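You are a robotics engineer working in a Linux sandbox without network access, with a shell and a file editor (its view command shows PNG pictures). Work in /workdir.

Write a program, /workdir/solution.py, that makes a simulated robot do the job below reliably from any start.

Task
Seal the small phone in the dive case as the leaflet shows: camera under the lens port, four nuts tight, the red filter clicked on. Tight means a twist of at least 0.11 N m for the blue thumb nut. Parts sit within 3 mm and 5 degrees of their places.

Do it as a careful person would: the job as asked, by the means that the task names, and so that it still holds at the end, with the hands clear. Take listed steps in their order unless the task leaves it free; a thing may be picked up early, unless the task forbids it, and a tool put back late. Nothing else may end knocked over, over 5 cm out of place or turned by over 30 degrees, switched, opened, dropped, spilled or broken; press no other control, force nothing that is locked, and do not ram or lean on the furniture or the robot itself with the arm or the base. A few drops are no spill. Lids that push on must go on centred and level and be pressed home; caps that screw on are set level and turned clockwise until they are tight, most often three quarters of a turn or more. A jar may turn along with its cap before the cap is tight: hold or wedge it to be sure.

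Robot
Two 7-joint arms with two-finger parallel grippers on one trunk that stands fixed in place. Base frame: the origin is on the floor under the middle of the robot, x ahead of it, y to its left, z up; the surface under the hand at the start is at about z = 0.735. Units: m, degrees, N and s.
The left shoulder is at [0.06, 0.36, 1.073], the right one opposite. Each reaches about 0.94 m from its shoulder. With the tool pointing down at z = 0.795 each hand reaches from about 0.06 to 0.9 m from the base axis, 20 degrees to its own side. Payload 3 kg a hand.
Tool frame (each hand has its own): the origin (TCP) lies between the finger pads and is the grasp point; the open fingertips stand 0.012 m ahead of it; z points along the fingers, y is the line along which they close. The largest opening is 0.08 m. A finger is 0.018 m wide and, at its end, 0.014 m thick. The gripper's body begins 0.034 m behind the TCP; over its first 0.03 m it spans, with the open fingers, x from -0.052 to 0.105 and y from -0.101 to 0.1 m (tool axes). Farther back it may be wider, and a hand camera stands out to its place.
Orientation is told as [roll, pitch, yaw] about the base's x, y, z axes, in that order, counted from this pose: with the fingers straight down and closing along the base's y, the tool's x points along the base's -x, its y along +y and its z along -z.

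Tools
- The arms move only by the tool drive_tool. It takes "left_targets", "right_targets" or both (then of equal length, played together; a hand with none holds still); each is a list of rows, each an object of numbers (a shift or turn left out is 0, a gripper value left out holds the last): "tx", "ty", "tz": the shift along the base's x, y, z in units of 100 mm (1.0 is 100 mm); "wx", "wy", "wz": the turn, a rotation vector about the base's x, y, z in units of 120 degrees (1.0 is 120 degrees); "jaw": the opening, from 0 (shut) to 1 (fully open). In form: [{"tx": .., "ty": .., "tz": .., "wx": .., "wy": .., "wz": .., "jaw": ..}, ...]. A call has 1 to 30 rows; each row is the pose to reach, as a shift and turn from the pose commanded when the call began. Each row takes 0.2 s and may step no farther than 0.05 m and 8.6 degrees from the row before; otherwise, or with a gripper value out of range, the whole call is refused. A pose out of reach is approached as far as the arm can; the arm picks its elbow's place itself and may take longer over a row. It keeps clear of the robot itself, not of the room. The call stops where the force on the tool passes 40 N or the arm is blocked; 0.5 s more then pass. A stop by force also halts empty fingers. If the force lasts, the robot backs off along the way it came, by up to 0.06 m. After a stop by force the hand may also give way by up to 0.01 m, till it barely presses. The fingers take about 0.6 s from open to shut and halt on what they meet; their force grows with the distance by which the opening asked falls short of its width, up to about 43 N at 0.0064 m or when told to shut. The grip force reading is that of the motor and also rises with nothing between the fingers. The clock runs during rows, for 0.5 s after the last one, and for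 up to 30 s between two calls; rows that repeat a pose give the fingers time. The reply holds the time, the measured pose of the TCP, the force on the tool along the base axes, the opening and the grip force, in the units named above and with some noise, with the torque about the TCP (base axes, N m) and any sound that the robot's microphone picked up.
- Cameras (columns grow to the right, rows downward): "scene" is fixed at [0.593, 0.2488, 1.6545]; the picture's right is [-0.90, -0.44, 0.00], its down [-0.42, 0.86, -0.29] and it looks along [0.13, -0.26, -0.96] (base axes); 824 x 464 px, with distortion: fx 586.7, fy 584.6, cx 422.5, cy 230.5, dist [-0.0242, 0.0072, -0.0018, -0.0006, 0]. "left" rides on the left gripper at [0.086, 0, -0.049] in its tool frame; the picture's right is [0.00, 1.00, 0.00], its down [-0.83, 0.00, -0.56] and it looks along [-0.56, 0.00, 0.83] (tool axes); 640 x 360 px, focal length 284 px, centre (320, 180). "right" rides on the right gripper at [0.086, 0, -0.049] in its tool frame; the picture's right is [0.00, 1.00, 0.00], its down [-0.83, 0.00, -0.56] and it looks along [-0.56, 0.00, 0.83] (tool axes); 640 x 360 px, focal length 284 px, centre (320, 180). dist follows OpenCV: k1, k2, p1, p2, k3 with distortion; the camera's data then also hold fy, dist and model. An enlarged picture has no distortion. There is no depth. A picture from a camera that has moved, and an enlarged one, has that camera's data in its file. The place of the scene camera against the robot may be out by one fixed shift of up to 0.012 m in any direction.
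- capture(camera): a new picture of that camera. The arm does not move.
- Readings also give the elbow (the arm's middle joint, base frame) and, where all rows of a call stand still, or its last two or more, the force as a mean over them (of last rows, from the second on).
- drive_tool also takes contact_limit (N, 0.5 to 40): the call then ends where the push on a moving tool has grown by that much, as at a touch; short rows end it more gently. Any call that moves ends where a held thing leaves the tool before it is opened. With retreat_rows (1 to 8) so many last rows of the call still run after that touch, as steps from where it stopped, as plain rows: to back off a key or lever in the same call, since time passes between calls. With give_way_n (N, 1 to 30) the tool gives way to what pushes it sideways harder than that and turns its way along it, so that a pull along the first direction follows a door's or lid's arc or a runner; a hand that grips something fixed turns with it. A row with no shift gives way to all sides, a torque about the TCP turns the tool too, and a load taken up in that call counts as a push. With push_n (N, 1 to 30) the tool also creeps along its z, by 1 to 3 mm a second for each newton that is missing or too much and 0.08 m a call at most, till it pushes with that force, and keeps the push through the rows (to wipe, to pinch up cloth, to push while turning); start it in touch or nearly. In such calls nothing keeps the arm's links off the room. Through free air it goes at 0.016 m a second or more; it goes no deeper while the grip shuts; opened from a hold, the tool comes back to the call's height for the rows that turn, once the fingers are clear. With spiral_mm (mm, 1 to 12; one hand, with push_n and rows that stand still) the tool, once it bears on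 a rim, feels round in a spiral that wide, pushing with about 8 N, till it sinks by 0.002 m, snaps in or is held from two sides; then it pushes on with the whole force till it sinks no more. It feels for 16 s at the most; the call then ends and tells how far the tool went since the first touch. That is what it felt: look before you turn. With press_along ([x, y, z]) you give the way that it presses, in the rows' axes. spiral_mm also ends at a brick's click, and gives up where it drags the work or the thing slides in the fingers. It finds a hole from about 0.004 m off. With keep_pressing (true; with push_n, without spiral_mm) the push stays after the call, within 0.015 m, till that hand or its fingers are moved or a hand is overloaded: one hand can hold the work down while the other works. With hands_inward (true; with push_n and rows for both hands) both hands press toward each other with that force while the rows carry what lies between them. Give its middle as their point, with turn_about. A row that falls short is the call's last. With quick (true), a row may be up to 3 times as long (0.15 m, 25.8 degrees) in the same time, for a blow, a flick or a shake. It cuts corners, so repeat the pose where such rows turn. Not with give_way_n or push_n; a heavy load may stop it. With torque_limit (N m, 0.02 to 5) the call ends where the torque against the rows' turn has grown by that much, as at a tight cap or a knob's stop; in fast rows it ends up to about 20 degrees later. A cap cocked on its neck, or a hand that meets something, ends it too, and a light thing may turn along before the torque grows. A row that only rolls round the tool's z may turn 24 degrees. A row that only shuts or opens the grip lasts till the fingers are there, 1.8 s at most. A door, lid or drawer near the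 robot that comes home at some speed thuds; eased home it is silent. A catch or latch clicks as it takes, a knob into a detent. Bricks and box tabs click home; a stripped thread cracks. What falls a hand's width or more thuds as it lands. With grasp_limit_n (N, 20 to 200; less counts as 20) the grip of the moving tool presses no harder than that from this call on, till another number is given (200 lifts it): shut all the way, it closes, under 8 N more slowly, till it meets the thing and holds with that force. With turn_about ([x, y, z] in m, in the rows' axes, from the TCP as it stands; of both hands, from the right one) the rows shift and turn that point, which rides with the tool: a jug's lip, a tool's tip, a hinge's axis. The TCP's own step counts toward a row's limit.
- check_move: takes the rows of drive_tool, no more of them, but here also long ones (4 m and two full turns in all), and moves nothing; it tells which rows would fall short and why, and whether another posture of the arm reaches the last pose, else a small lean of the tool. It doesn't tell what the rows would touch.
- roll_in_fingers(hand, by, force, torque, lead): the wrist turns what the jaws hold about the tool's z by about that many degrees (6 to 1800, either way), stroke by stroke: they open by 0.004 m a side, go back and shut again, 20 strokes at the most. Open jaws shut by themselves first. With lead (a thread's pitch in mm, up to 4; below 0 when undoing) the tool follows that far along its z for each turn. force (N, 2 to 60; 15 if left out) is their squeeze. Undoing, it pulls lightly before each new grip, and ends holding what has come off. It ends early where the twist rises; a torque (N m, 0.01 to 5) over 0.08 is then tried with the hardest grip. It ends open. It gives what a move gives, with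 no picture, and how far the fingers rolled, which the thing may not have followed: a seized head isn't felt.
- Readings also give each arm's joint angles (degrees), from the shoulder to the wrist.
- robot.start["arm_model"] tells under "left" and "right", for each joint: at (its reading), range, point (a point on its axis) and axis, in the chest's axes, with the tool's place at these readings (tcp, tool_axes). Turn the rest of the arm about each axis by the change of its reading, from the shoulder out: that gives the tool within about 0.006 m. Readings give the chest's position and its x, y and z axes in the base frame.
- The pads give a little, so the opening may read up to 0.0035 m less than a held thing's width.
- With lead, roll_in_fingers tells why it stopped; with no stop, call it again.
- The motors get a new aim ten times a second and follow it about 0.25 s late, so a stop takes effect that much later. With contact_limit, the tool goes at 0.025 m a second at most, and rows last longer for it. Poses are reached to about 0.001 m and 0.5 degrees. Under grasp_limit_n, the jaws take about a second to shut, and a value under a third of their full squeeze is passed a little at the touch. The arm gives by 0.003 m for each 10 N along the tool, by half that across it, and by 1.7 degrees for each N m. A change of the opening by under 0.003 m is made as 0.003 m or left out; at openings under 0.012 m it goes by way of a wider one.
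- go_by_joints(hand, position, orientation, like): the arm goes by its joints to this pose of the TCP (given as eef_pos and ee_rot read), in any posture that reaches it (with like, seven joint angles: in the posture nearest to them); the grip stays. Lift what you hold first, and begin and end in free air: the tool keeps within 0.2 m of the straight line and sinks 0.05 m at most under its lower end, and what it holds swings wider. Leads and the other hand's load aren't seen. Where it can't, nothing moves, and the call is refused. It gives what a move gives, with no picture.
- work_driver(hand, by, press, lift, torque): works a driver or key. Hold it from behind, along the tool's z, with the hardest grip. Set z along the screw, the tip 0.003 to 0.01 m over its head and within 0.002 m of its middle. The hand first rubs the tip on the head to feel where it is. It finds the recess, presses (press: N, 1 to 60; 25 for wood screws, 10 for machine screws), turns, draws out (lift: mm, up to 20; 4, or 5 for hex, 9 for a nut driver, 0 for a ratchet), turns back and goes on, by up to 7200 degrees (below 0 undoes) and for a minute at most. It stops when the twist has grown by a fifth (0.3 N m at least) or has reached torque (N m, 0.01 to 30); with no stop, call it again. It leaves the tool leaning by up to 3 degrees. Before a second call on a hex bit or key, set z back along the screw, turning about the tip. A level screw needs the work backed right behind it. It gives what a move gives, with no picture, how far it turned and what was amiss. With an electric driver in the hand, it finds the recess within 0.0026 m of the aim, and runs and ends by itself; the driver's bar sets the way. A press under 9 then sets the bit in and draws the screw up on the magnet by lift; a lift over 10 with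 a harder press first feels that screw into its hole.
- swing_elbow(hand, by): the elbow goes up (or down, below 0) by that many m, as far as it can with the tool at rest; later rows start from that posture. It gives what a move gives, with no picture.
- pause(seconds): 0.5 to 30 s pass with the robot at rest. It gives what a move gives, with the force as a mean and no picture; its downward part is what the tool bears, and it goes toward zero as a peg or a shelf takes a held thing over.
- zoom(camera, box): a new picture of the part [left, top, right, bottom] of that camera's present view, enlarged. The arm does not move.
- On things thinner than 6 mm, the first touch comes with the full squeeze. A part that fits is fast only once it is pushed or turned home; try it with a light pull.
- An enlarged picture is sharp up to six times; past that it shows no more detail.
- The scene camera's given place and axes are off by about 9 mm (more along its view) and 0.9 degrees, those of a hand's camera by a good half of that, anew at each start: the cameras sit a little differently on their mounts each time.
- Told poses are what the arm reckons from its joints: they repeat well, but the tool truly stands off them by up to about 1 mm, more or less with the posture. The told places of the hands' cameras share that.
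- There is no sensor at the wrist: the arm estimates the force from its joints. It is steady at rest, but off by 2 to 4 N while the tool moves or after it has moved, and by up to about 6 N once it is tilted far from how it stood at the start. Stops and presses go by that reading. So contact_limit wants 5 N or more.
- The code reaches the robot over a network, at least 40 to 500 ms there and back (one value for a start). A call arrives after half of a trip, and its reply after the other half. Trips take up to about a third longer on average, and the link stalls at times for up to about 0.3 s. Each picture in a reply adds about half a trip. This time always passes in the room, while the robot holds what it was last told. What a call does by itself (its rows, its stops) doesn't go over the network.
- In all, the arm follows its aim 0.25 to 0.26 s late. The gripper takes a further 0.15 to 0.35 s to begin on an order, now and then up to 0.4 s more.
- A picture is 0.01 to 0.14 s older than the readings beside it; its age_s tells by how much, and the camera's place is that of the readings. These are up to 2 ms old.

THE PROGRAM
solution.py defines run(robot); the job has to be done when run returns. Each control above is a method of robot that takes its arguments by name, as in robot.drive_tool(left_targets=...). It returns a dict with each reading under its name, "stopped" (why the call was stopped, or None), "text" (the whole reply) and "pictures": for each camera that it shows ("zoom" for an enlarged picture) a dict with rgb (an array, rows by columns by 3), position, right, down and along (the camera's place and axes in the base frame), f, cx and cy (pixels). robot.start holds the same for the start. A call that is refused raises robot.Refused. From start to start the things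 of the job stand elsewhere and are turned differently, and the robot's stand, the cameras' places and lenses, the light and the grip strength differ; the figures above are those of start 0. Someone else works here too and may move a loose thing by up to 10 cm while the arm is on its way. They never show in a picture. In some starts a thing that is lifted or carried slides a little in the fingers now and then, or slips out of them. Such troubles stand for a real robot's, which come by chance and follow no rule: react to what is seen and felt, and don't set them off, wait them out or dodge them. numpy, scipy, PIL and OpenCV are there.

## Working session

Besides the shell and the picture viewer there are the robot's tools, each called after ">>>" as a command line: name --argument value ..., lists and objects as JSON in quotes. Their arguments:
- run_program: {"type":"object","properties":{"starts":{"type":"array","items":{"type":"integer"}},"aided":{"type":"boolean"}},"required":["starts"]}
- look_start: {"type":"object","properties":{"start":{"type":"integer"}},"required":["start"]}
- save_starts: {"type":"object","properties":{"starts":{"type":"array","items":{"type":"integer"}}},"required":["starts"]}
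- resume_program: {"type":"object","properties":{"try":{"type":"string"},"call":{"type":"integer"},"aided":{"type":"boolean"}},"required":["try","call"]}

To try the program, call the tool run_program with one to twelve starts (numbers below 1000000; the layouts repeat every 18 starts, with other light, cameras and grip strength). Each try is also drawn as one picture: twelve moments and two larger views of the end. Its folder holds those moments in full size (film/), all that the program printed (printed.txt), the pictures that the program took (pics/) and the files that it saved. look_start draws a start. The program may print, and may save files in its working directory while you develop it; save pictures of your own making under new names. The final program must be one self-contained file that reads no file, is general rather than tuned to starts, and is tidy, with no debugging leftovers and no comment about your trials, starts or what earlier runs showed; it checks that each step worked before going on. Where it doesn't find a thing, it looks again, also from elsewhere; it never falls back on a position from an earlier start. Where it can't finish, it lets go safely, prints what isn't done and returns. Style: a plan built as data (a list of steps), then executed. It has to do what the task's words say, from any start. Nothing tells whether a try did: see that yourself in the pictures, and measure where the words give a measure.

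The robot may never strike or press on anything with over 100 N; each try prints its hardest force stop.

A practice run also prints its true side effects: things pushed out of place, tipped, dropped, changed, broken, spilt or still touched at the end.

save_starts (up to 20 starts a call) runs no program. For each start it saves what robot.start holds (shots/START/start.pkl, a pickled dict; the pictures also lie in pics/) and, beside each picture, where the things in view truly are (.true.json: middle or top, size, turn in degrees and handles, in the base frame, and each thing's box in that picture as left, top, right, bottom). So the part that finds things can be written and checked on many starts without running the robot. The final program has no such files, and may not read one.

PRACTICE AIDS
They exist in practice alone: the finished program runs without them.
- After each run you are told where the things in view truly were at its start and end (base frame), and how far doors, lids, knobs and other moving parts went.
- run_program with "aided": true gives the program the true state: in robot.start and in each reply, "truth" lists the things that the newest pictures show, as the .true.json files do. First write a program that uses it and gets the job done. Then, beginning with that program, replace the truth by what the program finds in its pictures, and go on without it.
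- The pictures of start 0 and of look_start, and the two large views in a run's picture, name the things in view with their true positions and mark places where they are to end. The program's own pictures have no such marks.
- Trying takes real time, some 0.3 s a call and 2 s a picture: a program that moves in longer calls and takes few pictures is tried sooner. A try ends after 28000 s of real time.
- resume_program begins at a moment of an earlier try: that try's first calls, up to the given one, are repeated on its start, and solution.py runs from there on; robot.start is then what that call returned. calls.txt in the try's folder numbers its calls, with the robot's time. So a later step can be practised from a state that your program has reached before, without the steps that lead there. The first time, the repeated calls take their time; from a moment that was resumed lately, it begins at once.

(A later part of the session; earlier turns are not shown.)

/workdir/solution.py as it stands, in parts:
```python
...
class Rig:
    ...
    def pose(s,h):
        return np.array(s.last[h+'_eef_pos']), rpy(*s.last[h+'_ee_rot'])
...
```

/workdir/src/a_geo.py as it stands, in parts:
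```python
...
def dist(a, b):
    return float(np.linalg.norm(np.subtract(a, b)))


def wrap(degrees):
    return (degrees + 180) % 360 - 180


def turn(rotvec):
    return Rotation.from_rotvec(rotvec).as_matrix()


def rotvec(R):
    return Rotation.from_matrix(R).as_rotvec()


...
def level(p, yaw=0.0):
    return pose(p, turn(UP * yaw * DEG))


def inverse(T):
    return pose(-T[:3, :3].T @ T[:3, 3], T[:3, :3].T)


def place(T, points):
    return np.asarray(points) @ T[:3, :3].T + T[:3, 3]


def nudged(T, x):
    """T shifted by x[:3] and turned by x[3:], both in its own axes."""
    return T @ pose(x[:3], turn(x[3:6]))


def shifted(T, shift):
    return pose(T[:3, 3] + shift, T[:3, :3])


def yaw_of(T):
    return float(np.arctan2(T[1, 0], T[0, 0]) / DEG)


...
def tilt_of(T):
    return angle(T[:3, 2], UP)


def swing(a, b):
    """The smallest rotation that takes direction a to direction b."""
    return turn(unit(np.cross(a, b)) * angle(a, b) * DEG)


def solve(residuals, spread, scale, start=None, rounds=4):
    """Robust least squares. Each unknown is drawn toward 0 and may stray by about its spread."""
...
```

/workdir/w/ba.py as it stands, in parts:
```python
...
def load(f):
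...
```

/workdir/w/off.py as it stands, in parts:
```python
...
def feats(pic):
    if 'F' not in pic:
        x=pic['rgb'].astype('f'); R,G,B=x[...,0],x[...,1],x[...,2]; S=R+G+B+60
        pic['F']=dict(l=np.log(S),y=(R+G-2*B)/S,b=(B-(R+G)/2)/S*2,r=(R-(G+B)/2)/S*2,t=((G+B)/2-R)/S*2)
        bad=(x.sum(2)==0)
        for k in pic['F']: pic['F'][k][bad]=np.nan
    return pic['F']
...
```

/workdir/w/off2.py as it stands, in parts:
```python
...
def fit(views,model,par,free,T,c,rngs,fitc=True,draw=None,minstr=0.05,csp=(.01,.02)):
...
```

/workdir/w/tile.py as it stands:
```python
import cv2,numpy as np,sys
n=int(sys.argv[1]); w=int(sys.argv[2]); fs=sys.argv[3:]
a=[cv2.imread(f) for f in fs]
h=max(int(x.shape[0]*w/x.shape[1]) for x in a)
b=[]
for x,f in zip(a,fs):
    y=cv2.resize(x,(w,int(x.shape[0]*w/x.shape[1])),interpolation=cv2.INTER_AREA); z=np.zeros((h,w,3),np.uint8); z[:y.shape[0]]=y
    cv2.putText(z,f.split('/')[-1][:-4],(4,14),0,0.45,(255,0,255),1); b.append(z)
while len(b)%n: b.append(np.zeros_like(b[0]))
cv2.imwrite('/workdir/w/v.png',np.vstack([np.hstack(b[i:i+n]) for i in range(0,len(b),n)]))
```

View /workdir/w/v.png

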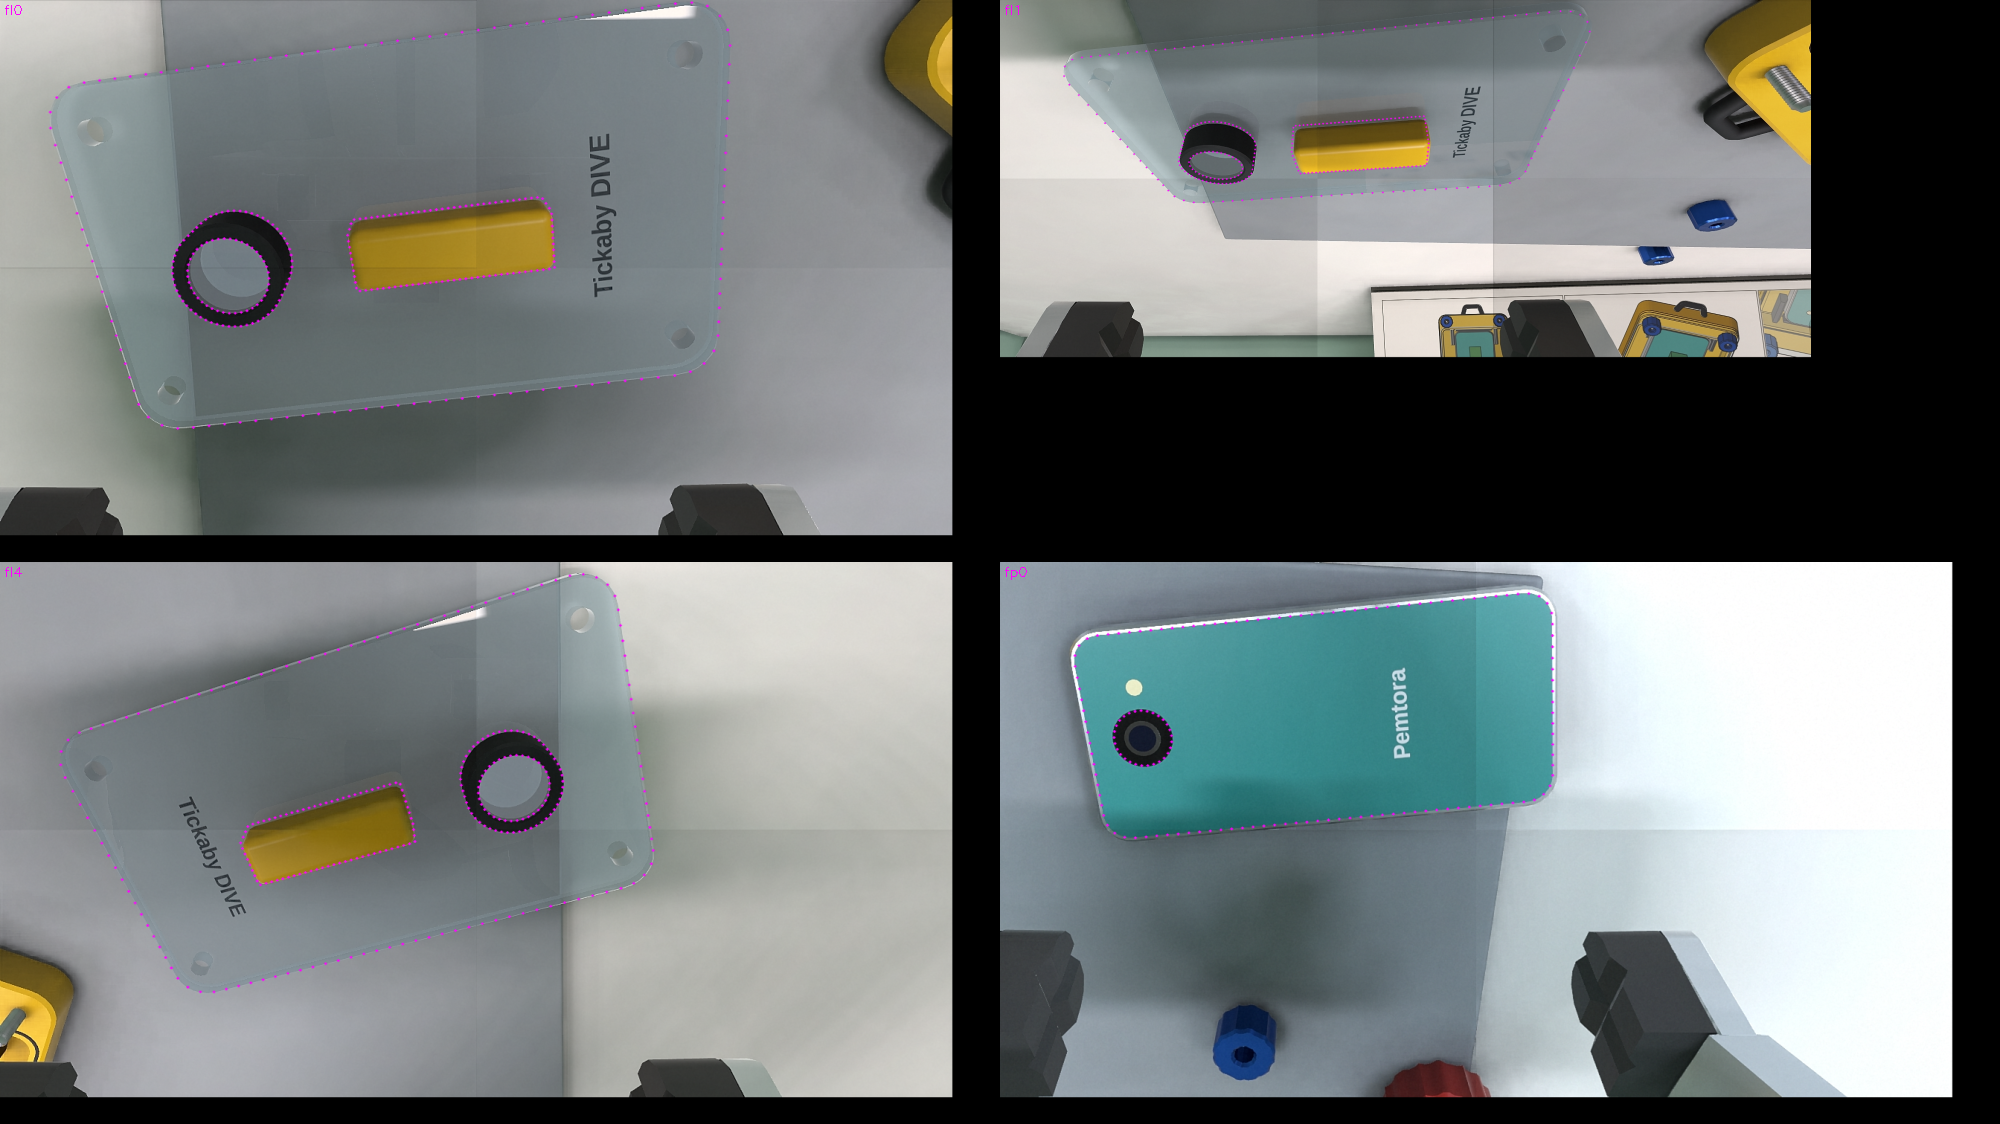

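```bash
cd /workdir/src; cat > b_shapes.py <<'E'
# ------------------------------------------------------------------------------------ shapes

def disc(radius, z, x=0.0, y=0.0, corners=36):
    t = np.arange(corners) * 2 * np.pi / corners
    return np.c_[x + radius * np.cos(t), y + radius * np.sin(t), np.full(corners, z)] * MM


def plate(length, width, radius, z, x=0.0):
    """A rectangle with rounded corners."""
    return np.array([(x + a * (length / 2 - radius + radius * np.cos(t)),
                      b * (width / 2 - radius + radius * np.sin(t)), z)
                     for a in (1, -1) for b in (1, -1) for t in np.linspace(0, np.pi / 2, 6)]) * MM


def stack(*rings):
    return np.vstack(rings)


def knob(radius, height, bevel, flutes):
    """A fluted cylinder about its own middle."""
    return stack(*[disc(r, s * z, corners=flutes) for s in (1, -1)
                   for r, z in ((radius, height / 2 - bevel), (radius - bevel, height / 2))])


# An edge is the outline of a convex shape: (corners, colour, contrast). The colour grows (RISES)
# or fades (FALLS) outward across the outline, or the outline is a dark LINE.
RISES, FALLS, LINE = 1, -1, 0
CASE_BODY = stack(plate(166, 100, 11.4, 1), plate(166, 100, 11.4, 15))
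CASE_EDGES = {
    "body": (CASE_BODY, "yellow", FALLS),
    "gasket": (plate(129, 95.1, 8.1, 16), "light", LINE),
    "window": (plate(81.7, 51.5, 3.9, 4.1, x=-14.15), "yellow", RISES),
    "dot": (disc(6.5, 4.1, x=46.85), "yellow", RISES),
}
PHONE_BODY = stack(plate(118, 56, 8, 0), plate(118, 56, 8, 9))
PHONE_EDGES = {
    "back": (plate(114.8, 52.8, 6.5, 9), "teal", FALLS),
    "lens": (disc(7.2, 9.1, x=44), "teal", RISES),
}
LID_PLATE = stack(plate(166, 100, 11, 0), plate(166, 100, 11, 5))
LID_HANDLE = stack(plate(50, 15, 2, 6), plate(50, 15, 2, 16.5), plate(47.5, 12.5, 1, 18)) - [12 * MM, 0, 0]
LID_PORT = stack(disc(14, 5, x=44), disc(14, 16, x=44))
LID_EDGES = {
    "handle": (LID_HANDLE, "yellow", FALLS),
    "port": (LID_PORT, "light", RISES),
    "bore": (disc(10.2, 16, x=44), "light", FALLS),
}
NUT_BODY = knob(9, 11, 0.8, 12)
FILTER_BODY = knob(17.5, 13, 0.8, 16)


E
cat > c_vision.py <<'E'
# ------------------------------------------------------------------------------------ vision

PICTURE = np.array([640, 360])
COLOURS = {
    "yellow": lambda r, g, b: np.minimum(r, g) - b,
    "teal": lambda r, g, b: np.minimum(g, b) - r - abs(g - b),
    "blue": lambda r, g, b: b - np.maximum(r, g),
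    "red": lambda r, g, b: r - np.maximum(g, b) - abs(g - b),
}
VIVID = 0.09
FAN = np.array([[np.cos(t), np.sin(t)] for t in np.arange(72) * 5 * DEG])


class Shot:
    """A picture from a hand's camera, with the camera's place."""

    def __init__(self, picture, arm):
        self.rgb = picture["rgb"].astype(np.float32)
        self.f, self.centre = picture["f"], np.array([picture["cx"], picture["cy"]]) - 0.5
        axes = np.stack([picture[k] for k in ("right", "down", "along")], 1)
        self.told = pose(picture["position"], Rotation.from_matrix(axes).as_matrix())
        self.arm, self.tcp, self.gap = arm, arm.tcp, arm.gap
        self.channels = {}

    @property
    def eye(self):
        return nudged(self.told, self.arm.mount)

    def project(self, points, eye=None):
        eye = self.eye if eye is None else eye
        d = (np.asarray(points) - eye[:3, 3]) @ eye[:3, :3]
        return d[..., :2] / np.maximum(d[..., 2:], 5 * MM) * self.f + self.centre

    def rays(self, pixels):
        flat = (np.asarray(pixels, float) - self.centre) / self.f
        return np.concatenate([flat, np.ones_like(flat[..., :1])], -1) @ self.eye[:3, :3].T

    def on_height(self, pixels, z):
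        """Where the pixels' rays meet the level plane at z."""
        origin, d = self.eye[:3, 3], self.rays(pixels)
        return origin + d * (z - origin[2]) / np.minimum(d[..., 2:], -0.02)

    def channel(self, colour):
        if colour not in self.channels:
            total = self.rgb.sum(2) + 60
            self.channels[colour] = (np.log(total) / 3 if colour == "light" else
                                     COLOURS[colour](*self.rgb.transpose(2, 0, 1)) / total)
        return self.channels[colour]

    def cover(self, points):
        """The mask of a convex shape."""
        mask = np.zeros(self.rgb.shape[:2], np.uint8)
        corners = np.clip(self.project(points), -2e4, 2e4).round().astype(np.int32)
        return cv2.fillConvexPoly(mask, cv2.convexHull(corners), 1)

    def blind(self):
        """The mask of the fingers and of the picture's border."""
        mask = np.ones(self.rgb.shape[:2], np.uint8)
        mask[3:-3, 3:-3] = 0
        for finger in fingers(self.gap):
            mask |= self.cover(place(self.tcp, finger))
        return mask


def fingers(gap):
    """The corners of both fingers in the tool frame."""
    corners = np.array([(x * half, y, z) for z, half, thick in ((12, 9, 14), (-8, 9, 16), (-34, 11, 27))
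                        for x in (1, -1) for y in (0, thick)]) * MM + [0, gap / 2, 0]
    return corners, corners * [1, -1, 1]


def sample(image, pixels, outside=0.0):
    pixels = pixels.astype(np.float32)
    return cv2.remap(image, pixels[..., 0], pixels[..., 1], cv2.INTER_LINEAR, borderValue=outside)


def outline(shot, T, corners, eye):
    """Points along a convex shape's outline in a picture, and the outward normals there."""
    u = shot.project(place(T, corners), eye)
    a = cv2.convexHull(u.astype(np.float32), returnPoints=False)[:, 0]
    b = np.roll(a, -1)
    length = np.maximum(np.linalg.norm(u[b] - u[a], axis=1), 1e-9)
    run = np.r_[0, np.cumsum(length)]
    s = np.linspace(0, run[-1], int(np.clip(run[-1] / 7, 16, 200)), endpoint=False)
    k = np.searchsorted(run, s, "right") - 1
    t = ((s - run[k]) / length[k])[:, None]
    normals = (u[b] - u[a])[k][:, ::-1] * [1, -1] / length[k, None]
    normals *= np.sign(((u[a][k] - u.mean(0)) * normals).sum(1))[:, None]
    return corners[a[k]] * (1 - t) + corners[b[k]] * t, normals


def find_edge(image, pixels, normals, reach, contrast):
    """How far along each normal the strongest edge lies, and whether there is one."""
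    s = np.arange(-reach - 6, reach + 6.1, 0.5)
    line = pixels[:, None] + s[None, :, None] * normals[:, None]
    aside = normals[:, None, ::-1] * [1.5, -1.5]
    profile = sum(sample(image, line + k * aside, np.nan) for k in (-1, 0, 1)) / 3
    if contrast == LINE:
        response = 12 * gaussian_filter1d(profile, 3, axis=1, order=2, truncate=3.5)
    else:
        response = 5 * contrast * gaussian_filter1d(profile, 2, axis=1, order=1)
    response, s = np.nan_to_num(response[:, 11:-11]), s[11:-11]
    i = response[:, 1:-1].argmax(1) + 1
    a, b, c = (response[np.arange(len(i)), i + k] for k in (-1, 0, 1))
    offset = s[i] + 0.5 * np.clip(0.5 * (a - c) / np.minimum(a - 2 * b + c, -1e-9), -1, 1)
    return offset, (b >= a) & (b >= c) & (b > 0.02)


def fit_edges(shots, edges, T, spread, reaches, mount_spread=None):
    """Fits a shape's edges to the pictures, searching within each of reaches in turn.

    Gives the pose and the share of each edge that was found where the pose puts it. With
    mount_spread, the mount of the camera that took the pictures is corrected as well.
    """
    mount = shots[0].arm.mount
    spread = spread if mount_spread is None else np.r_[spread, mount_spread]
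    blind = [shot.blind() for shot in shots]

    def eyes(x):
        return [shot.eye if len(x) == 6 else nudged(shot.told, mount + x[6:]) for shot in shots]

    def residuals(x):
        at, eye = nudged(T, x), eyes(x)
        return np.concatenate([((shots[i].project(place(at, points), eye[i]) - seen) * normals).sum(1)
                               for i, points, seen, normals in matches])

    x = np.zeros(len(spread))
    for reach in reaches:
        at, matches, names, expected, scales = nudged(T, x), [], [], dict.fromkeys(edges, 0), []
        for i, (shot, eye) in enumerate(zip(shots, eyes(x))):
            for name, (corners, colour, contrast) in edges.items():
                points, normals = outline(shot, at, corners, eye)
                pixels = shot.project(place(at, points), eye)
                span = int(np.clip(reach * shot.f / dist(eye[:3, 3], place(at, corners.mean(0))), 3, 80))
                offset, found = find_edge(shot.channel(colour), pixels, normals, span, contrast)
                visible = sample(blind[i], pixels[None], 1)[0] == 0
                found &= visible
                matches.append((i, points[found], (pixels + offset[:, None] * normals)[found], normals[found]))
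                names += [name] * found.sum()
                scales += [max(0.7, span / 6)] * found.sum()
                expected[name] += visible.sum()
        if len(names) < 15:
            return T, dict.fromkeys(edges, 0.0)
        x = solve(residuals, spread, np.array(scales), x)
    close = np.array(names)[abs(residuals(x)) < 2.5 * np.array(scales)]
    if mount_spread is not None:
        shots[0].arm.mount = mount + x[6:]
    return nudged(T, x), {name: (close == name).sum() / max(expected[name], 12) for name in edges}


def blobs(shot, colour, join=1):
    """The pixels of each patch of a colour; patches up to join pixels apart count as one."""
    mask = cv2.morphologyEx((shot.channel(colour) > VIVID).astype(np.uint8), cv2.MORPH_OPEN, np.ones((2, 2)),
                            anchor=(0, 0))
    mask = ((shot.channel(colour) > VIVID) & (cv2.dilate(mask, np.ones((3, 3))) > 0)).astype(np.uint8)
    count, labels = cv2.connectedComponents(cv2.dilate(mask, np.ones((join | 1, join | 1))))
    labels *= mask
    return [np.argwhere(labels == k)[:, ::-1].astype(float) for k in range(1, count)]


def silhouette(shot, colour, corners):
    """How far the coloured patch at a shape's expected place extends in each direction of FAN.

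    Gives those extents and which of them are not cut off by a finger or the border, or None.
    """
    expected = shot.cover(corners)
    patches = [(expected[p[:, 1].astype(int), p[:, 0].astype(int)].sum(), p) for p in blobs(shot, colour, 3)]
    overlap, pixels = max(patches, key=lambda patch: patch[0], default=(0, None))
    if overlap < max(20, 0.05 * expected.sum()):
        return None
    hull = cv2.convexHull(pixels.astype(np.float32))[:, 0]
    along = hull @ FAN.T
    free = sample(shot.blind(), (hull[along.argmax(0)] + 2 * FAN)[None], 1)[0] == 0
    return along.max(0), free


def fit_silhouettes(views, corners, T, spread):
    """Fits a convex shape to (shot, silhouette) pairs; gives the pose and the mean misfit in metres."""
    def residuals(x):
        points = place(nudged(T, x), corners)
        return np.concatenate([((shot.project(points, eye) @ FAN.T).max(0) - extent)[free] * size
                               for shot, eye, extent, free, size in data])

    data = [(shot, shot.eye, extent, free, dist(shot.eye[:3, 3], T[:3, 3]) / shot.f)
            for shot, (extent, free) in views]
    x = None
    for scale in (2 * MM, 0.5 * MM, 0.15 * MM):
        x = solve(residuals, spread, scale, x, 3)
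    return nudged(T, x), float(np.minimum(abs(residuals(x)), 1.5 * MM).mean())


E
cat > d_arm.py <<'E'
# -------------------------------------------------------------------------------------- arms

TOOL_DOWN = np.diag([-1.0, 1.0, -1.0])
CAMERA = pose([0.086, 0, -0.049], np.array([[0, -0.8264, -0.5631], [1, 0, 0], [0, -0.5631, 0.8264]]))
FOCAL = 283.9
WIDEST = 80 * MM
TIP = 12 * MM


def tool(p, yaw=0.0, lean=(0, 0, 0)):
    """A tool pose: fingers down, turned by yaw degrees, then leaned by a rotation vector."""
    return pose(p, turn(lean) @ turn(UP * yaw * DEG) @ TOOL_DOWN)


class Arm:
    """One arm with its camera. aim is the pose last commanded, mount the camera's mounting error."""

    def __init__(self, link, side):
        self.link, self.side = link, side
        self.sign = 1 if side == "left" else -1
        self.shoulder = np.add(link.readings["chest position"], link.robot.start["arm_model"][side]["point"][0])
        self.aim = self.tcp
        self.mount = np.zeros(6)

    def reading(self, name):
        return np.array(self.link.readings[f"{self.side}_{name}"])

    @property
    def tcp(self):
        R = Rotation.from_euler("xyz", self.reading("ee_rot"), degrees=True).as_matrix()
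        return pose(self.reading("eef_pos"), R @ TOOL_DOWN)

    @property
    def gap(self):
        return float(self.reading("finger_gap"))

    def bearing(self, p):
        return float(np.arctan2(p[1] - self.shoulder[1], p[0] - self.shoulder[0]) / DEG)

    def attitude(self, T):
        """The lean of a tool pose and its yaw, counted the way round that the wrist can take."""
        lean = swing(-UP, T[:3, 2])
        middle = self.bearing(T[:3, 3]) - 45 * self.sign
        return rotvec(lean), middle + wrap(yaw_of(lean.T @ T[:3, :3] @ TOOL_DOWN) - middle)

    def twist(self, T):
        """How far the wrist is turned from the middle of its range, in degrees."""
        return abs(self.attitude(T)[1] - self.bearing(T[:3, 3]) + 45 * self.sign)

    def stretch(self, T):
        """The distance from the shoulder to the wrist at a tool pose."""
        v = place(T, [0, 0, -0.207]) - self.shoulder
        along = v @ T[:3, 2]
        return float(np.hypot(np.sqrt(max(v @ v - along ** 2, 0)) - 0.088, along))

    def path(self, start, goal, step, turn_step=8.0):
        """Evenly spaced poses from start to goal."""
        (lean0, yaw0), (lean1, yaw1) = self.attitude(start), self.attitude(goal)
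        swept = dist(lean0, lean1) / DEG + abs(yaw1 - yaw0)
        count = int(max(dist(start[:3, 3], goal[:3, 3]) / step, swept / turn_step)) + 1
        return [tool(start[:3, 3] * (1 - t) + goal[:3, 3] * t, yaw0 * (1 - t) + yaw1 * t, lean0 * (1 - t) + lean1 * t)
                for t in np.arange(1, count + 1) / count]

    def rows(self, poses, gap=None):
        rows = []
        for T in poses:
            move = np.r_[(T[:3, 3] - self.aim[:3, 3]) * 10, rotvec(T[:3, :3] @ self.aim[:3, :3].T) / (120 * DEG)]
            rows.append(dict(zip(("tx", "ty", "tz", "wx", "wy", "wz"), move.tolist())))
            if gap is not None:
                rows[-1]["jaw"] = float(np.clip(gap / WIDEST, 0, 1))
        return {f"{self.side}_targets": rows}

    def follow(self, poses, gap=None, **options):
        """Drives through the poses; gives why the arm stopped short, or None."""
        for k in range(0, len(poses), 20):
            part = poses[k:k + 20]
            reply = self.link.call("drive_tool", **self.rows(part, gap), **options)
            short = reply["stopped"] or ("out of reach" if "out of reach" in reply["text"] else None)
            self.aim = self.tcp if short or "push_n" in options else part[-1]
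            if short:
                return short
        return None

    def move(self, *goals, step=25 * MM, turn_step=8.0, gap=None, **options):
        poses = [self.aim]
        for goal in goals:
            poses += self.path(poses[-1], goal, step, turn_step)
        return self.follow(poses[1:] + poses[-1:], gap, **options)

    def settle(self, goal):
        """Moves to a near pose and trims the aim if the tool comes to rest too far off it."""
        stopped = self.move(goal, step=8 * MM)
        error = goal[:3, 3] - self.tcp[:3, 3]
        if not stopped and np.linalg.norm(error[:2]) > 0.6 * MM:
            stopped = self.move(shifted(goal, 0.7 * error))
        return stopped

    def jaws(self, gap, **options):
        return self.follow([self.aim] * 2, gap, **options)

    def look(self, points=None, margin=1.15):
        """A picture, enlarged to take in just the points if there are any."""
        if points is not None:
            d = place(inverse(nudged(self.tcp @ CAMERA, self.mount)), points)
            u = np.clip(d[:, :2] / np.maximum(d[:, 2:], 5 * MM) * FOCAL + PICTURE / 2, 0, PICTURE)
            size = PICTURE * np.clip((np.ptp(u, axis=0) * margin / PICTURE).max(), 1 / 6, 1)
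            if size[0] < 0.9 * PICTURE[0]:
                corner = np.clip((u.min(0) + u.max(0) - size) / 2, 0, PICTURE - size)
                reply = self.link.call("zoom", camera=self.side, box=np.r_[corner, corner + size].tolist())
                return Shot(reply["pictures"]["zoom"], self)
        return Shot(self.link.call("capture", camera=self.side)["pictures"][self.side], self)


class Link:
    """The robot and its newest readings."""

    def __init__(self, robot):
        self.robot, self.readings = robot, robot.start

    def call(self, control, **arguments):
        reply = getattr(self.robot, control)(**arguments)
        if "left_eef_pos" in reply:
            self.readings = reply
        return reply


E
cat > ../w/dev.py <<'E'

# ---- dev helpers
import pickle
def say(tag,a,out=None):
    r=a.link.readings; h=a.side
    extra=[l for l in r['text'].split('\n') if not l.startswith(('left_','right_','time_s','chest')) and 'allow a turn' not in l]
    print(tag,r['time_s'],r[h+'_eef_pos'],r[h+'_ee_rot'],'F',r[h+'_ft_force'],'M',r[h+'_moment'],'gap',r[h+'_finger_gap'],r[h+'_grip_force'],extra or '')
def truth(link,name,cam='scene',near=None,show=True):
    out=link.call('capture',camera=cam)
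    ts=[t for t in out['truth'] if name in t['name']]
    if near is not None: ts=sorted(ts,key=lambda t:dist(t['centre'][:2],near[:2]))[:1]
    if show:
        for t in ts: print('    true',t['name'],t['centre'],t['yaw'],t['tilt'],t['foot_top_z'],{k:v for k,v in t.items() if k not in('name','centre','yaw','tilt','foot_top_z','size','box')} or '')
    return ts
def show(T): return f'{(T[:3,3]*1e3).round(2)} yaw {yaw_of(T):.2f} tilt {tilt_of(T):.2f}'
def sc(s): return {k:round(float(v),2) for k,v in s.items()}
def draw(name,shot,T,edges):
    im=np.ascontiguousarray(shot.rgb[:,:,::-1].astype(np.uint8))
    for e in (edges.values() if isinstance(edges,dict) else [(edges,)]):
        P,_=outline(shot,T,e[0],shot.eye)
        for q in np.clip(shot.project(place(T,P)),-1000,2000): cv2.circle(im,tuple(np.round(q*8).astype(int).tolist()),8,(255,0,255),-1,cv2.LINE_AA,3)
    cv2.imwrite(name+'.png',im)
def keep(name,shots):
    pickle.dump([dict(rgb=s.rgb.astype(np.uint8),f=s.f,cx=s.centre[0],cy=s.centre[1],position=s.told[:3,3],right=s.told[:3,0],down=s.told[:3,1],along=s.told[:3,2],mount=s.arm.mount,tcp=s.tcp,gap=s.gap) for s in shots],open(name+'.pkl','wb'))
def viewpose(X,d,yaw,pitch=0,off=25):
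    T=tool([0,0,0],yaw,turn(UP*yaw*DEG)@[0,pitch*DEG,0])
    ray=np.array([-np.sin(off*DEG),0,np.cos(off*DEG)])
    return shifted(T,np.array(X)-place(T,CAMERA[:3,3]+d*ray))
FREE=np.array([.02]*3+[.2]*3)
E
cat > ../w/e1.py <<'E'
def run(robot):
    link=Link(robot); L,R=Arm(link,'left'),Arm(link,'right')
    T={t['name']:t for t in robot.start['truth']}
    t=T['dive housing']; H=nudged(level([*t['centre'][:2],0.741],t['yaw']+90),[.0075,0,0,0,0,0])
    R.move(tool([0.4,-0.36,1.05],0))
    G=H@tool([-0.0725,0,0.022],-90)
    L.move(shifted(G,UP*.05),gap=.036); L.move(G,contact_limit=10); L.jaws(0); L.move(shifted(G,UP*.035),step=.008)
    W=level([0.42,0,0.735],0); G2=W@inverse(H)@G
    L.move(shifted(G2,UP*.04),step=.015); L.move(shifted(G2,-UP*.004),contact_limit=6); L.jaws(.036); L.move(shifted(G2,UP*.08))
    for a in (L,R):
        shots=[]
        for yaw,pitch,d in ((0,10,.2),(-90,15,.16),(-90,-15,.22),(-180,0,.2),(-45,-20,.17)):
            a.move(viewpose(W[:3,3]+[0,0,.012],d,yaw*a.sign,pitch,28)); say('view',a)
            shots.append(a.look(place(W,CASE_BODY),1.2))
        Wa,s=fit_edges(shots,CASE_EDGES,W,FREE,[10*MM,6*MM,3*MM,1.5*MM,.8*MM,.5*MM],np.array([.005]*3+[.01]*3))
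        print(a.side,show(Wa),sc(s),(a.mount[:3]*1e3).round(2),(a.mount[3:]/DEG).round(2))
        for i,sh in enumerate(shots):
            Wi,s=fit_edges([sh],CASE_EDGES,Wa,FREE,[1*MM,.5*MM]); print('   ',show(Wi),sc(s)); draw(f'c{a.side}{i}',sh,Wa,CASE_EDGES)
        t=T['small teal phone' if a is L else 'clear housing lid']; X=level([*t['centre'][:2],0.741],t['yaw']+90); shots=[]
        E,B=(PHONE_EDGES,PHONE_BODY) if a is L else (LID_EDGES,LID_PLATE)
        for yaw,pitch,d in ((0,10,.17),(-90,10,.16),(-90,-15,.18),(-150,-10,.18)):
            a.move(viewpose(X[:3,3],d,yaw*a.sign,pitch,28)); shots.append(a.look(place(X,B),1.2))
            if a is R: shots.append(a.look(place(X,stack(LID_HANDLE,LID_PORT)),1.2))
        X,s=fit_edges(shots,E,X,FREE,[5*MM,3*MM,1.5*MM,.8*MM,.5*MM]); print(show(X),sc(s),t); keep('obj'+a.side,shots)
        if a is L:
            for nm,P,B,col in (('nut',[0.533,0.072,0.7465],NUT_BODY,'blue'),('filter',[0.524,0.163,0.7475],FILTER_BODY,'red')):
                shots=[]
                for yaw,pitch,d in ((0,0,.15),(-90,-15,.16),(-150,-20,.16)):
                    a.move(viewpose(P,d,yaw,pitch,34)); shots.append(a.look(B+P,1.5))
                keep(nm,shots)
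                vs=[(sh,silhouette(sh,col,B+P)) for sh in shots]
                for ph in (0,10,20):
                    X,m=fit_silhouettes(vs,B,level(P,ph),FREE); print(nm,show(X),m*1e3)
        a.move(tool([0.4,0.36*a.sign,1.05],0))
    truth(link,'housing')
    R.move(tool([0.5,-0.1,0.95],0)); 
    for i,(yaw,g) in enumerate(((0,.08),(90,.03),(135,.03))):
        R.move(tool([0.5,-0.1,0.95],yaw),gap=g)
        L.move(viewpose([0.5,-0.1,0.99],.3,-90,-55,34)); keep('hand%d'%i,[L.look(np.array([[.5+a,-.1,.99+b] for a in (-.13,.13) for b in (-.07,.07)]),1.0)]); print(R.tcp.round(4).tolist())
E
cd /workdir; cat src/[a-d]_*.py w/dev.py w/e1.py > solution.py
```

```text
(no output)
```

>>> run_program --starts '[7]' --aided true

```text
start 7: the program ran to its end; ended at 139 s after 80 calls; force stops 0; side effects: none; picture: runs/009_start7/film.png
truly, at the start (base frame, m): dive housing middle [0.65, -0.011, 0.756], turned -93.0 degrees; small teal phone middle [0.681, 0.141, 0.745], turned 91.0 degrees; clear housing lid middle [0.686, -0.207, 0.75], turned 147.0 degrees; blue thumb nut middle [0.533, 0.072, 0.746], turned 127.0 degrees; blue thumb nut middle [0.512, 0.031, 0.746], turned 70.0 degrees; blue thumb nut middle [0.526, 0.232, 0.746], turned 157.0 degrees; blue thumb nut middle [0.784, 0.01, 0.744], turned -109.0 degrees; red lens filter middle [0.524, 0.163, 0.747], turned 35.0 degrees; dive case board middle [0.642, -0.01, 0.738], turned -93.0 degrees; dive case leaflet middle [0.941, -0.022, 0.868], turned -82.0 degrees
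truly, at the end (base frame, m): dive housing middle [0.412, 0.0, 0.75], turned -90.0 degrees; small teal phone middle [0.681, 0.141, 0.745], turned 91.0 degrees; clear housing lid middle [0.686, -0.207, 0.75], turned 147.0 degrees; blue thumb nut middle [0.533, 0.072, 0.746], turned 127.0 degrees; blue thumb nut middle [0.512, 0.031, 0.746], turned 70.0 degrees; blue thumb nut middle [0.526, 0.232, 0.746], turned 157.0 degrees; blue thumb nut middle [0.784, 0.01, 0.744], turned -110.0 degrees; red lens filter middle [0.524, 0.163, 0.747], turned 35.0 degrees; dive case board middle [0.642, -0.01, 0.738], turned -93.0 degrees
ize': [0.056, 0.118, 0.009], 'yaw': 91.0, 'tilt': 0, 'foot_top_z': [0.741, 0.75]}
nut [532.2   71.91 746.13] yaw -6.37 tilt 0.96 0.08403291675725912
nut [532.18  71.91 746.12] yaw 11.38 tilt 1.40 0.12436352055329651
nut [532.19  71.91 746.12] yaw 22.63 tilt 0.96 0.08322311314829017
filter [523.16 163.29 747.34] yaw 1.77 tilt 0.89 0.15314331052913038
filter [523.17 163.29 747.34] yaw 4.31 tilt 0.98 0.1556871149911454
filter [523.16 163.29 747.34] yaw 23.83 tilt 0.88 0.15384708625795032
view 87.9 [0.4344, 0.0011, 0.8739] [0.0, 10.0, 0.2] F [-0.8, -1.5, -1.1] M [0.21, -0.08, -0.04] gap 0.08 0.0 
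view 91.6 [0.4206, 0.0344, 0.8328] [0.1, 15.2, 90.1] F [1.0, -0.8, -0.2] M [0.22, -0.04, -0.08] gap 0.08 0.0 
view 93.6 [0.4197, -0.0542, 0.8823] [-0.1, -14.8, 90.2] F [0.7, 1.1, -2.3] M [0.01, -0.06, 0.0] gap 0.08 0.0 
view 97.5 [0.4276, -0.0, 0.8744] [0.0, 0.1, -179.8] F [0.1, 0.1, 0.7] M [0.14, 0.03, -0.11] gap 0.08 0.2 
view 103.0 [0.3998, -0.0199, 0.8444] [-0.1, -19.9, 44.9] F [-0.3, -0.4, -0.3] M [0.05, -0.07, -0.05] gap 0.08 0.0 
right [4.2034e+02 6.6000e-01 7.3441e+02] yaw 0.25 tilt 0.04 {'body': 0.91, 'gasket': 1.0, 'window': 0.97, 'dot': 1.0} [ 1.25  0.92 -1.99] [-0.16 -0.47  0.18]
    [4.2039e+02 6.4000e-01 7.3449e+02] yaw 0.26 tilt 0.46 {'body': 0.98, 'gasket': 1.0, 'window': 1.0, 'dot': 1.0}
    [4.2037e+02 6.5000e-01 7.3439e+02] yaw 0.23 tilt 0.07 {'body': 0.95, 'gasket': 1.0, 'window': 0.97, 'dot': 1.0}
    [4.2029e+02 6.1000e-01 7.3441e+02] yaw 0.22 tilt 0.06 {'body': 0.94, 'gasket': 1.0, 'window': 0.94, 'dot': 1.0}
    [4.2027e+02 6.7000e-01 7.3456e+02] yaw 0.32 tilt 0.25 {'body': 0.91, 'gasket': 1.0, 'window': 0.87, 'dot': 1.0}
    [420.38   0.83 734.31] yaw 0.22 tilt 0.22 {'body': 0.84, 'gasket': 0.99, 'window': 1.0, 'dot': 1.0}
[ 687.05 -205.76  740.27] yaw -123.39 tilt 0.61 {'handle': 0.78, 'port': 0.82, 'bore': 1.0} {'name': 'clear housing lid', 'centre': [0.686, -0.207, 0.75], 'size': [0.1, 0.166, 0.018], 'yaw': 147.0, 'tilt': 0, 'foot_top_z': [0.741, 0.759]}
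    true dive housing [0.412, 0.0, 0.75] -90.0 0 [0.735, 0.765] 
    true clear housing lid [0.686, -0.207, 0.75] 147.0 0 [0.741, 0.759] 
[[-1.0, -0.0, 0.0017, 0.5], [0.0, 1.0, 0.0035, -0.0997], [-0.0017, 0.0035, -1.0, 0.9495], [0.0, 0.0, 0.0, 1.0]]
[[-0.0017, -1.0, -0.0, 0.5003], [-1.0, 0.0017, -0.0035, -0.0997], [0.0035, -0.0, -1.0, 0.9497], [0.0, 0.0, 0.0, 1.0]]
[[0.7083, -0.7059, -0.0, 0.5003], [-0.7059, -0.7083, 0.0025, -0.1002], [-0.0017, -0.0017, -1.0, 0.9496], [0.0, 0.0, 0.0, 1.0]]
```

```bash
cd /workdir; cd $(ls -d runs/* | tail -1); pwd; grep -v '^view' printed.txt; ls pics | tail
```

```text
/workdir/runs/009_start7
left [4.1923e+02 2.0000e-01 7.3473e+02] yaw 0.61 tilt 0.21 {'body': 0.96, 'gasket': 1.0, 'window': 0.99, 'dot': 1.0} [2.61 1.06 5.28] [-0.26 -0.06 -0.06]
    [4.1910e+02 1.4000e-01 7.3476e+02] yaw 0.61 tilt 0.29 {'body': 0.99, 'gasket': 1.0, 'window': 1.0, 'dot': 1.0}
    [4.1924e+02 2.0000e-01 7.3479e+02] yaw 0.61 tilt 0.26 {'body': 0.95, 'gasket': 1.0, 'window': 1.0, 'dot': 1.0}
    [4.1931e+02 1.3000e-01 7.3464e+02] yaw 0.60 tilt 0.24 {'body': 0.95, 'gasket': 1.0, 'window': 0.95, 'dot': 1.0}
    [4.1905e+02 2.5000e-01 7.3491e+02] yaw 0.59 tilt 0.31 {'body': 1.0, 'gasket': 1.0, 'window': 0.98, 'dot': 1.0}
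    [4.1933e+02 3.0000e-02 7.3444e+02] yaw 0.59 tilt 0.06 {'body': 0.96, 'gasket': 1.0, 'window': 1.0, 'dot': 1.0}
[680.33 141.55 740.73] yaw -178.55 tilt 0.31 {'back': 1.0, 'lens': 0.96} {'name': 'small teal phone', 'centre': [0.681, 0.141, 0.745], 'size': [0.056, 0.118, 0.009], 'yaw': 91.0, 'tilt': 0, 'foot_top_z': [0.741, 0.75]}
nut [532.2   71.91 746.13] yaw -6.37 tilt 0.96 0.08403291675725912
nut [532.18  71.91 746.12] yaw 11.38 tilt 1.40 0.12436352055329651
nut [532.19  71.91 746.12] yaw 22.63 tilt 0.96 0.08322311314829017
filter [523.16 163.29 747.34] yaw 1.77 tilt 0.89 0.15314331052913038
filter [523.17 163.29 747.34] yaw 4.31 tilt 0.98 0.1556871149911454
filter [523.16 163.29 747.34] yaw 23.83 tilt 0.88 0.15384708625795032
right [4.2034e+02 6.6000e-01 7.3441e+02] yaw 0.25 tilt 0.04 {'body': 0.91, 'gasket': 1.0, 'window': 0.97, 'dot': 1.0} [ 1.25  0.92 -1.99] [-0.16 -0.47  0.18]
    [4.2039e+02 6.4000e-01 7.3449e+02] yaw 0.26 tilt 0.46 {'body': 0.98, 'gasket': 1.0, 'window': 1.0, 'dot': 1.0}
    [4.2037e+02 6.5000e-01 7.3439e+02] yaw 0.23 tilt 0.07 {'body': 0.95, 'gasket': 1.0, 'window': 0.97, 'dot': 1.0}
    [4.2029e+02 6.1000e-01 7.3441e+02] yaw 0.22 tilt 0.06 {'body': 0.94, 'gasket': 1.0, 'window': 0.94, 'dot': 1.0}
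    [4.2027e+02 6.7000e-01 7.3456e+02] yaw 0.32 tilt 0.25 {'body': 0.91, 'gasket': 1.0, 'window': 0.87, 'dot': 1.0}
    [420.38   0.83 734.31] yaw 0.22 tilt 0.22 {'body': 0.84, 'gasket': 0.99, 'window': 1.0, 'dot': 1.0}
[ 687.05 -205.76  740.27] yaw -123.39 tilt 0.61 {'handle': 0.78, 'port': 0.82, 'bore': 1.0} {'name': 'clear housing lid', 'centre': [0.686, -0.207, 0.75], 'size': [0.1, 0.166, 0.018], 'yaw': 147.0, 'tilt': 0, 'foot_top_z': [0.741, 0.759]}
    true dive housing [0.412, 0.0, 0.75] -90.0 0 [0.735, 0.765] 
    true clear housing lid [0.686, -0.207, 0.75] 147.0 0 [0.741, 0.759] 
[[-1.0, -0.0, 0.0017, 0.5], [0.0, 1.0, 0.0035, -0.0997], [-0.0017, 0.0035, -1.0, 0.9495], [0.0, 0.0, 0.0, 1.0]]
[[-0.0017, -1.0, -0.0, 0.5003], [-1.0, 0.0017, -0.0035, -0.0997], [0.0035, -0.0, -1.0, 0.9497], [0.0, 0.0, 0.0, 1.0]]
[[0.7083, -0.7059, -0.0, 0.5003], [-0.7059, -0.7083, 0.0025, -0.1002], [-0.0017, -0.0017, -1.0, 0.9496], [0.0, 0.0, 0.0, 1.0]]
084_zoom.json
084_zoom.png
088_scene.json
088_scene.png
093_zoom.json
093_zoom.png
096_zoom.json
096_zoom.png
100_zoom.json
100_zoom.png
```

```bash
cd /workdir/w; cat > fl2.py <<'E'
from off2 import *
np.set_printoptions(suppress=True)
D='../runs/009_start7/'
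views=pickle.load(open(D+'objright.pkl','rb')); c=views[0]['mount']
for v in views: F=feats(v); F['c']=F['t']*4
par=dict(hx=-12,ha=25,hb=7.5,hr=2,ht=18,zl=5,px=44,pr=14,pt=16,pi=10.2,hz=5,hr2=2,pz=5,zb=16)
def model(p):
    r=p['hr2']
    H=np.vstack([plate(p['ha']-r+r*np.cos(a),p['hb']-r+r*np.cos(a),max(p['hr']*np.cos(a),.01),p['ht']-r+r*np.sin(a),p['hx']) for a in (0,.5,1,1.5)]+[plate(p['ha'],p['hb'],p['hr'],p['hz'],p['hx'])])
    out=[(H,'y',-1),(np.vstack([disc(p['pr'],p['pz'],p['px']),disc(p['pr'],p['pt'],p['px'])]),'l',1),(disc(p['pi'],p['zb'],p['px']),'l',-1)]
    if FULL: out.append((np.vstack([plate(83,50,11,0),plate(83,50,11,p['zl'])]),'c',-1))
    return out
FULL=1
T=level([.68705,-.20576,.7405],-123.39)
T,c,p=fit(views,model,par,[],T,c,[8,5],fitc=False)
for _ in range(2): T,c,p=fit(views,model,p,list(par),T,c,[8,5,4,3,3],draw='fl',minstr=.03,fitc=False)
views=pickle.load(open(D+'objleft.pkl','rb')); c=views[0]['mount']
par=dict(a=57.5,b=26.5,r=6.5,lx=44,lr=7.5,ly=0,lz=9)
def model(p): return [(plate(p['a'],p['b'],p['r'],9),'t',-1),(disc(p['lr'],p['lz'],p['lx'],p['ly']),'t',1)]
T,c,p=fit(views,model,par,list(par),level([.68033,.14155,.74073],-178.55),c,[8,5,3,3],draw='fp',fitc=False)
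E
python3 fl2.py
cat > offl.py <<'E'
import glob,pickle
exec(''.join(open(f).read() for f in sorted(glob.glob('/workdir/src/[a-d]_*.py'))))
exec(open('/workdir/w/dev.py').read())
np.set_printoptions(suppress=True)
class FA: pass
def shots_of(f):
    out=[]; 
    for v in pickle.load(open(f,'rb')):
        a=FA(); a.tcp,a.gap,a.mount=v['tcp'],v['gap'],v['mount']; v=dict(v,cx=v['cx']+.5,cy=v['cy']+.5); out.append(Shot(v,a))
    return out
E
cat > fk.py <<'E'
from offl import *
D='../runs/009_start7/'
for nm,P,col,r0,h0,ns in (('nut',[.5322,.0719,.74613],'blue',9,11,(12,)),('filter',[.52316,.16329,.74734],'red',17.5,13,(14,15,16,18,20))):
    shots=shots_of(D+nm+'.pkl'); vs=[(s,silhouette(s,col,knob(r0,h0,.8,12)+P)) for s in shots]
    for n in ns:
        best=[]
        for ph in np.arange(3)*120/n:
            T=level(P,ph)
            def res(x):
                pts=place(nudged(T,x),knob(r0+x[6]*1e3,h0+x[7]*1e3,.8+x[8]*1e3,n))
                return np.concatenate([((s.project(pts)@FAN.T).max(0)-e)[fr]*dist(s.eye[:3,3],P)/s.f for s,(e,fr) in vs])
            x=solve(res,np.r_[FREE,.001,.001,.001],.1e-3,None,12); best.append((abs(res(x)).mean()*1e3,show(nudged(T,x)),(x[6:]*1e3).round(2)))
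        print(nm,n,min(best,key=lambda b:b[0]))
for i in range(3):
    s=shots_of(D+f'hand{i}.pkl')[0]; im=s.rgb[:,:,::-1].astype(np.uint8).copy(); im=cv2.resize(im,None,fx=2,fy=2,interpolation=cv2.INTER_CUBIC)
    for a in np.arange(-.12,.121,.02):
        u=s.project([[.5+a,-.1,.93],[.5+a,-.1,1.07]])*2; cv2.line(im,*[tuple(q.astype(int).tolist()) for q in u],(255,0,255),1); cv2.putText(im,f'{a*1e3:.0f}',tuple(u[0].astype(int).tolist()),0,.4,(0,0,255))
    for b in np.arange(-.02,.121,.02):
        u=s.project([[.38,-.1,.9495+b],[.62,-.1,.9495+b]])*2; cv2.line(im,*[tuple(q.astype(int).tolist()) for q in u],(255,0,255),1); cv2.putText(im,f'{b*1e3:.0f}',tuple(u[0].astype(int).tolist()),0,.4,(0,0,255))
    cv2.imwrite(f'hand{i}.png',im)
E
python3 fk.py; python3 tile.py 1 1280 hand0.png hand1.png
```

```text
1457 0.6 pose [ 0.68695 -0.20579  0.73998] -123.42 0.17 cam [ 1.25  0.92 -1.99] [-0.16 -0.47  0.18] {}
1530 0.271 pose [ 0.68706 -0.20559  0.74061] -123.49 0.28 cam [ 1.25  0.92 -1.99] [-0.16 -0.47  0.18] {'hx': -11.86, 'ha': 24.86, 'hb': 7.74, 'hr': 3.06, 'ht': 18.14, 'zl': 4.0, 'px': 44.3, 'pr': 13.94, 'pt': 15.0, 'pi': 10.17, 'hz': 6.76, 'hr2': 3.02, 'pz': 5.6, 'zb': 15.32}
1530 0.271 pose [ 0.68706 -0.20559  0.74062] -123.49 0.28 cam [ 1.25  0.92 -1.99] [-0.16 -0.47  0.18] {'hx': -11.85, 'ha': 24.87, 'hb': 7.76, 'hr': 3.08, 'ht': 18.22, 'zl': 3.98, 'px': 44.3, 'pr': 13.94, 'pt': 14.98, 'pi': 10.17, 'hz': 6.78, 'hr2': 3.18, 'pz': 5.59, 'zb': 15.31}
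516 0.332 pose [0.68033 0.14149 0.74068] -178.56 0.28 cam [2.61 1.06 5.28] [-0.26 -0.06 -0.06] {'a': 57.43, 'b': 26.44, 'r': 6.59, 'lx': 44.05, 'lr': 7.12, 'ly': -0.0, 'lz': 9.1}
nut 12 (np.float64(0.08124500253098967), '[532.2   71.91 746.11] yaw 22.02 tilt 0.68', array([-0.01,  0.38,  0.16]))
filter 14 (np.float64(0.17485619410359327), '[523.12 163.33 747.32] yaw -1.63 tilt 0.57', array([0.11, 0.73, 0.45]))
filter 15 (np.float64(0.16697639615169674), '[523.15 163.32 747.37] yaw 16.36 tilt 0.95', array([0.03, 0.22, 0.16]))
filter 16 (np.float64(0.15071972794681185), '[523.19 163.24 747.33] yaw 2.82 tilt 0.07', array([-0.01,  0.51,  0.11]))
filter 18 (np.float64(0.15624063615172154), '[523.17 163.27 747.33] yaw 3.36 tilt 0.43', array([0.02, 0.41, 0.19]))
filter 20 (np.float64(0.15644084586399226), '[523.16 163.25 747.33] yaw 10.10 tilt 0.51', array([-0.01,  0.23,  0.08]))
```

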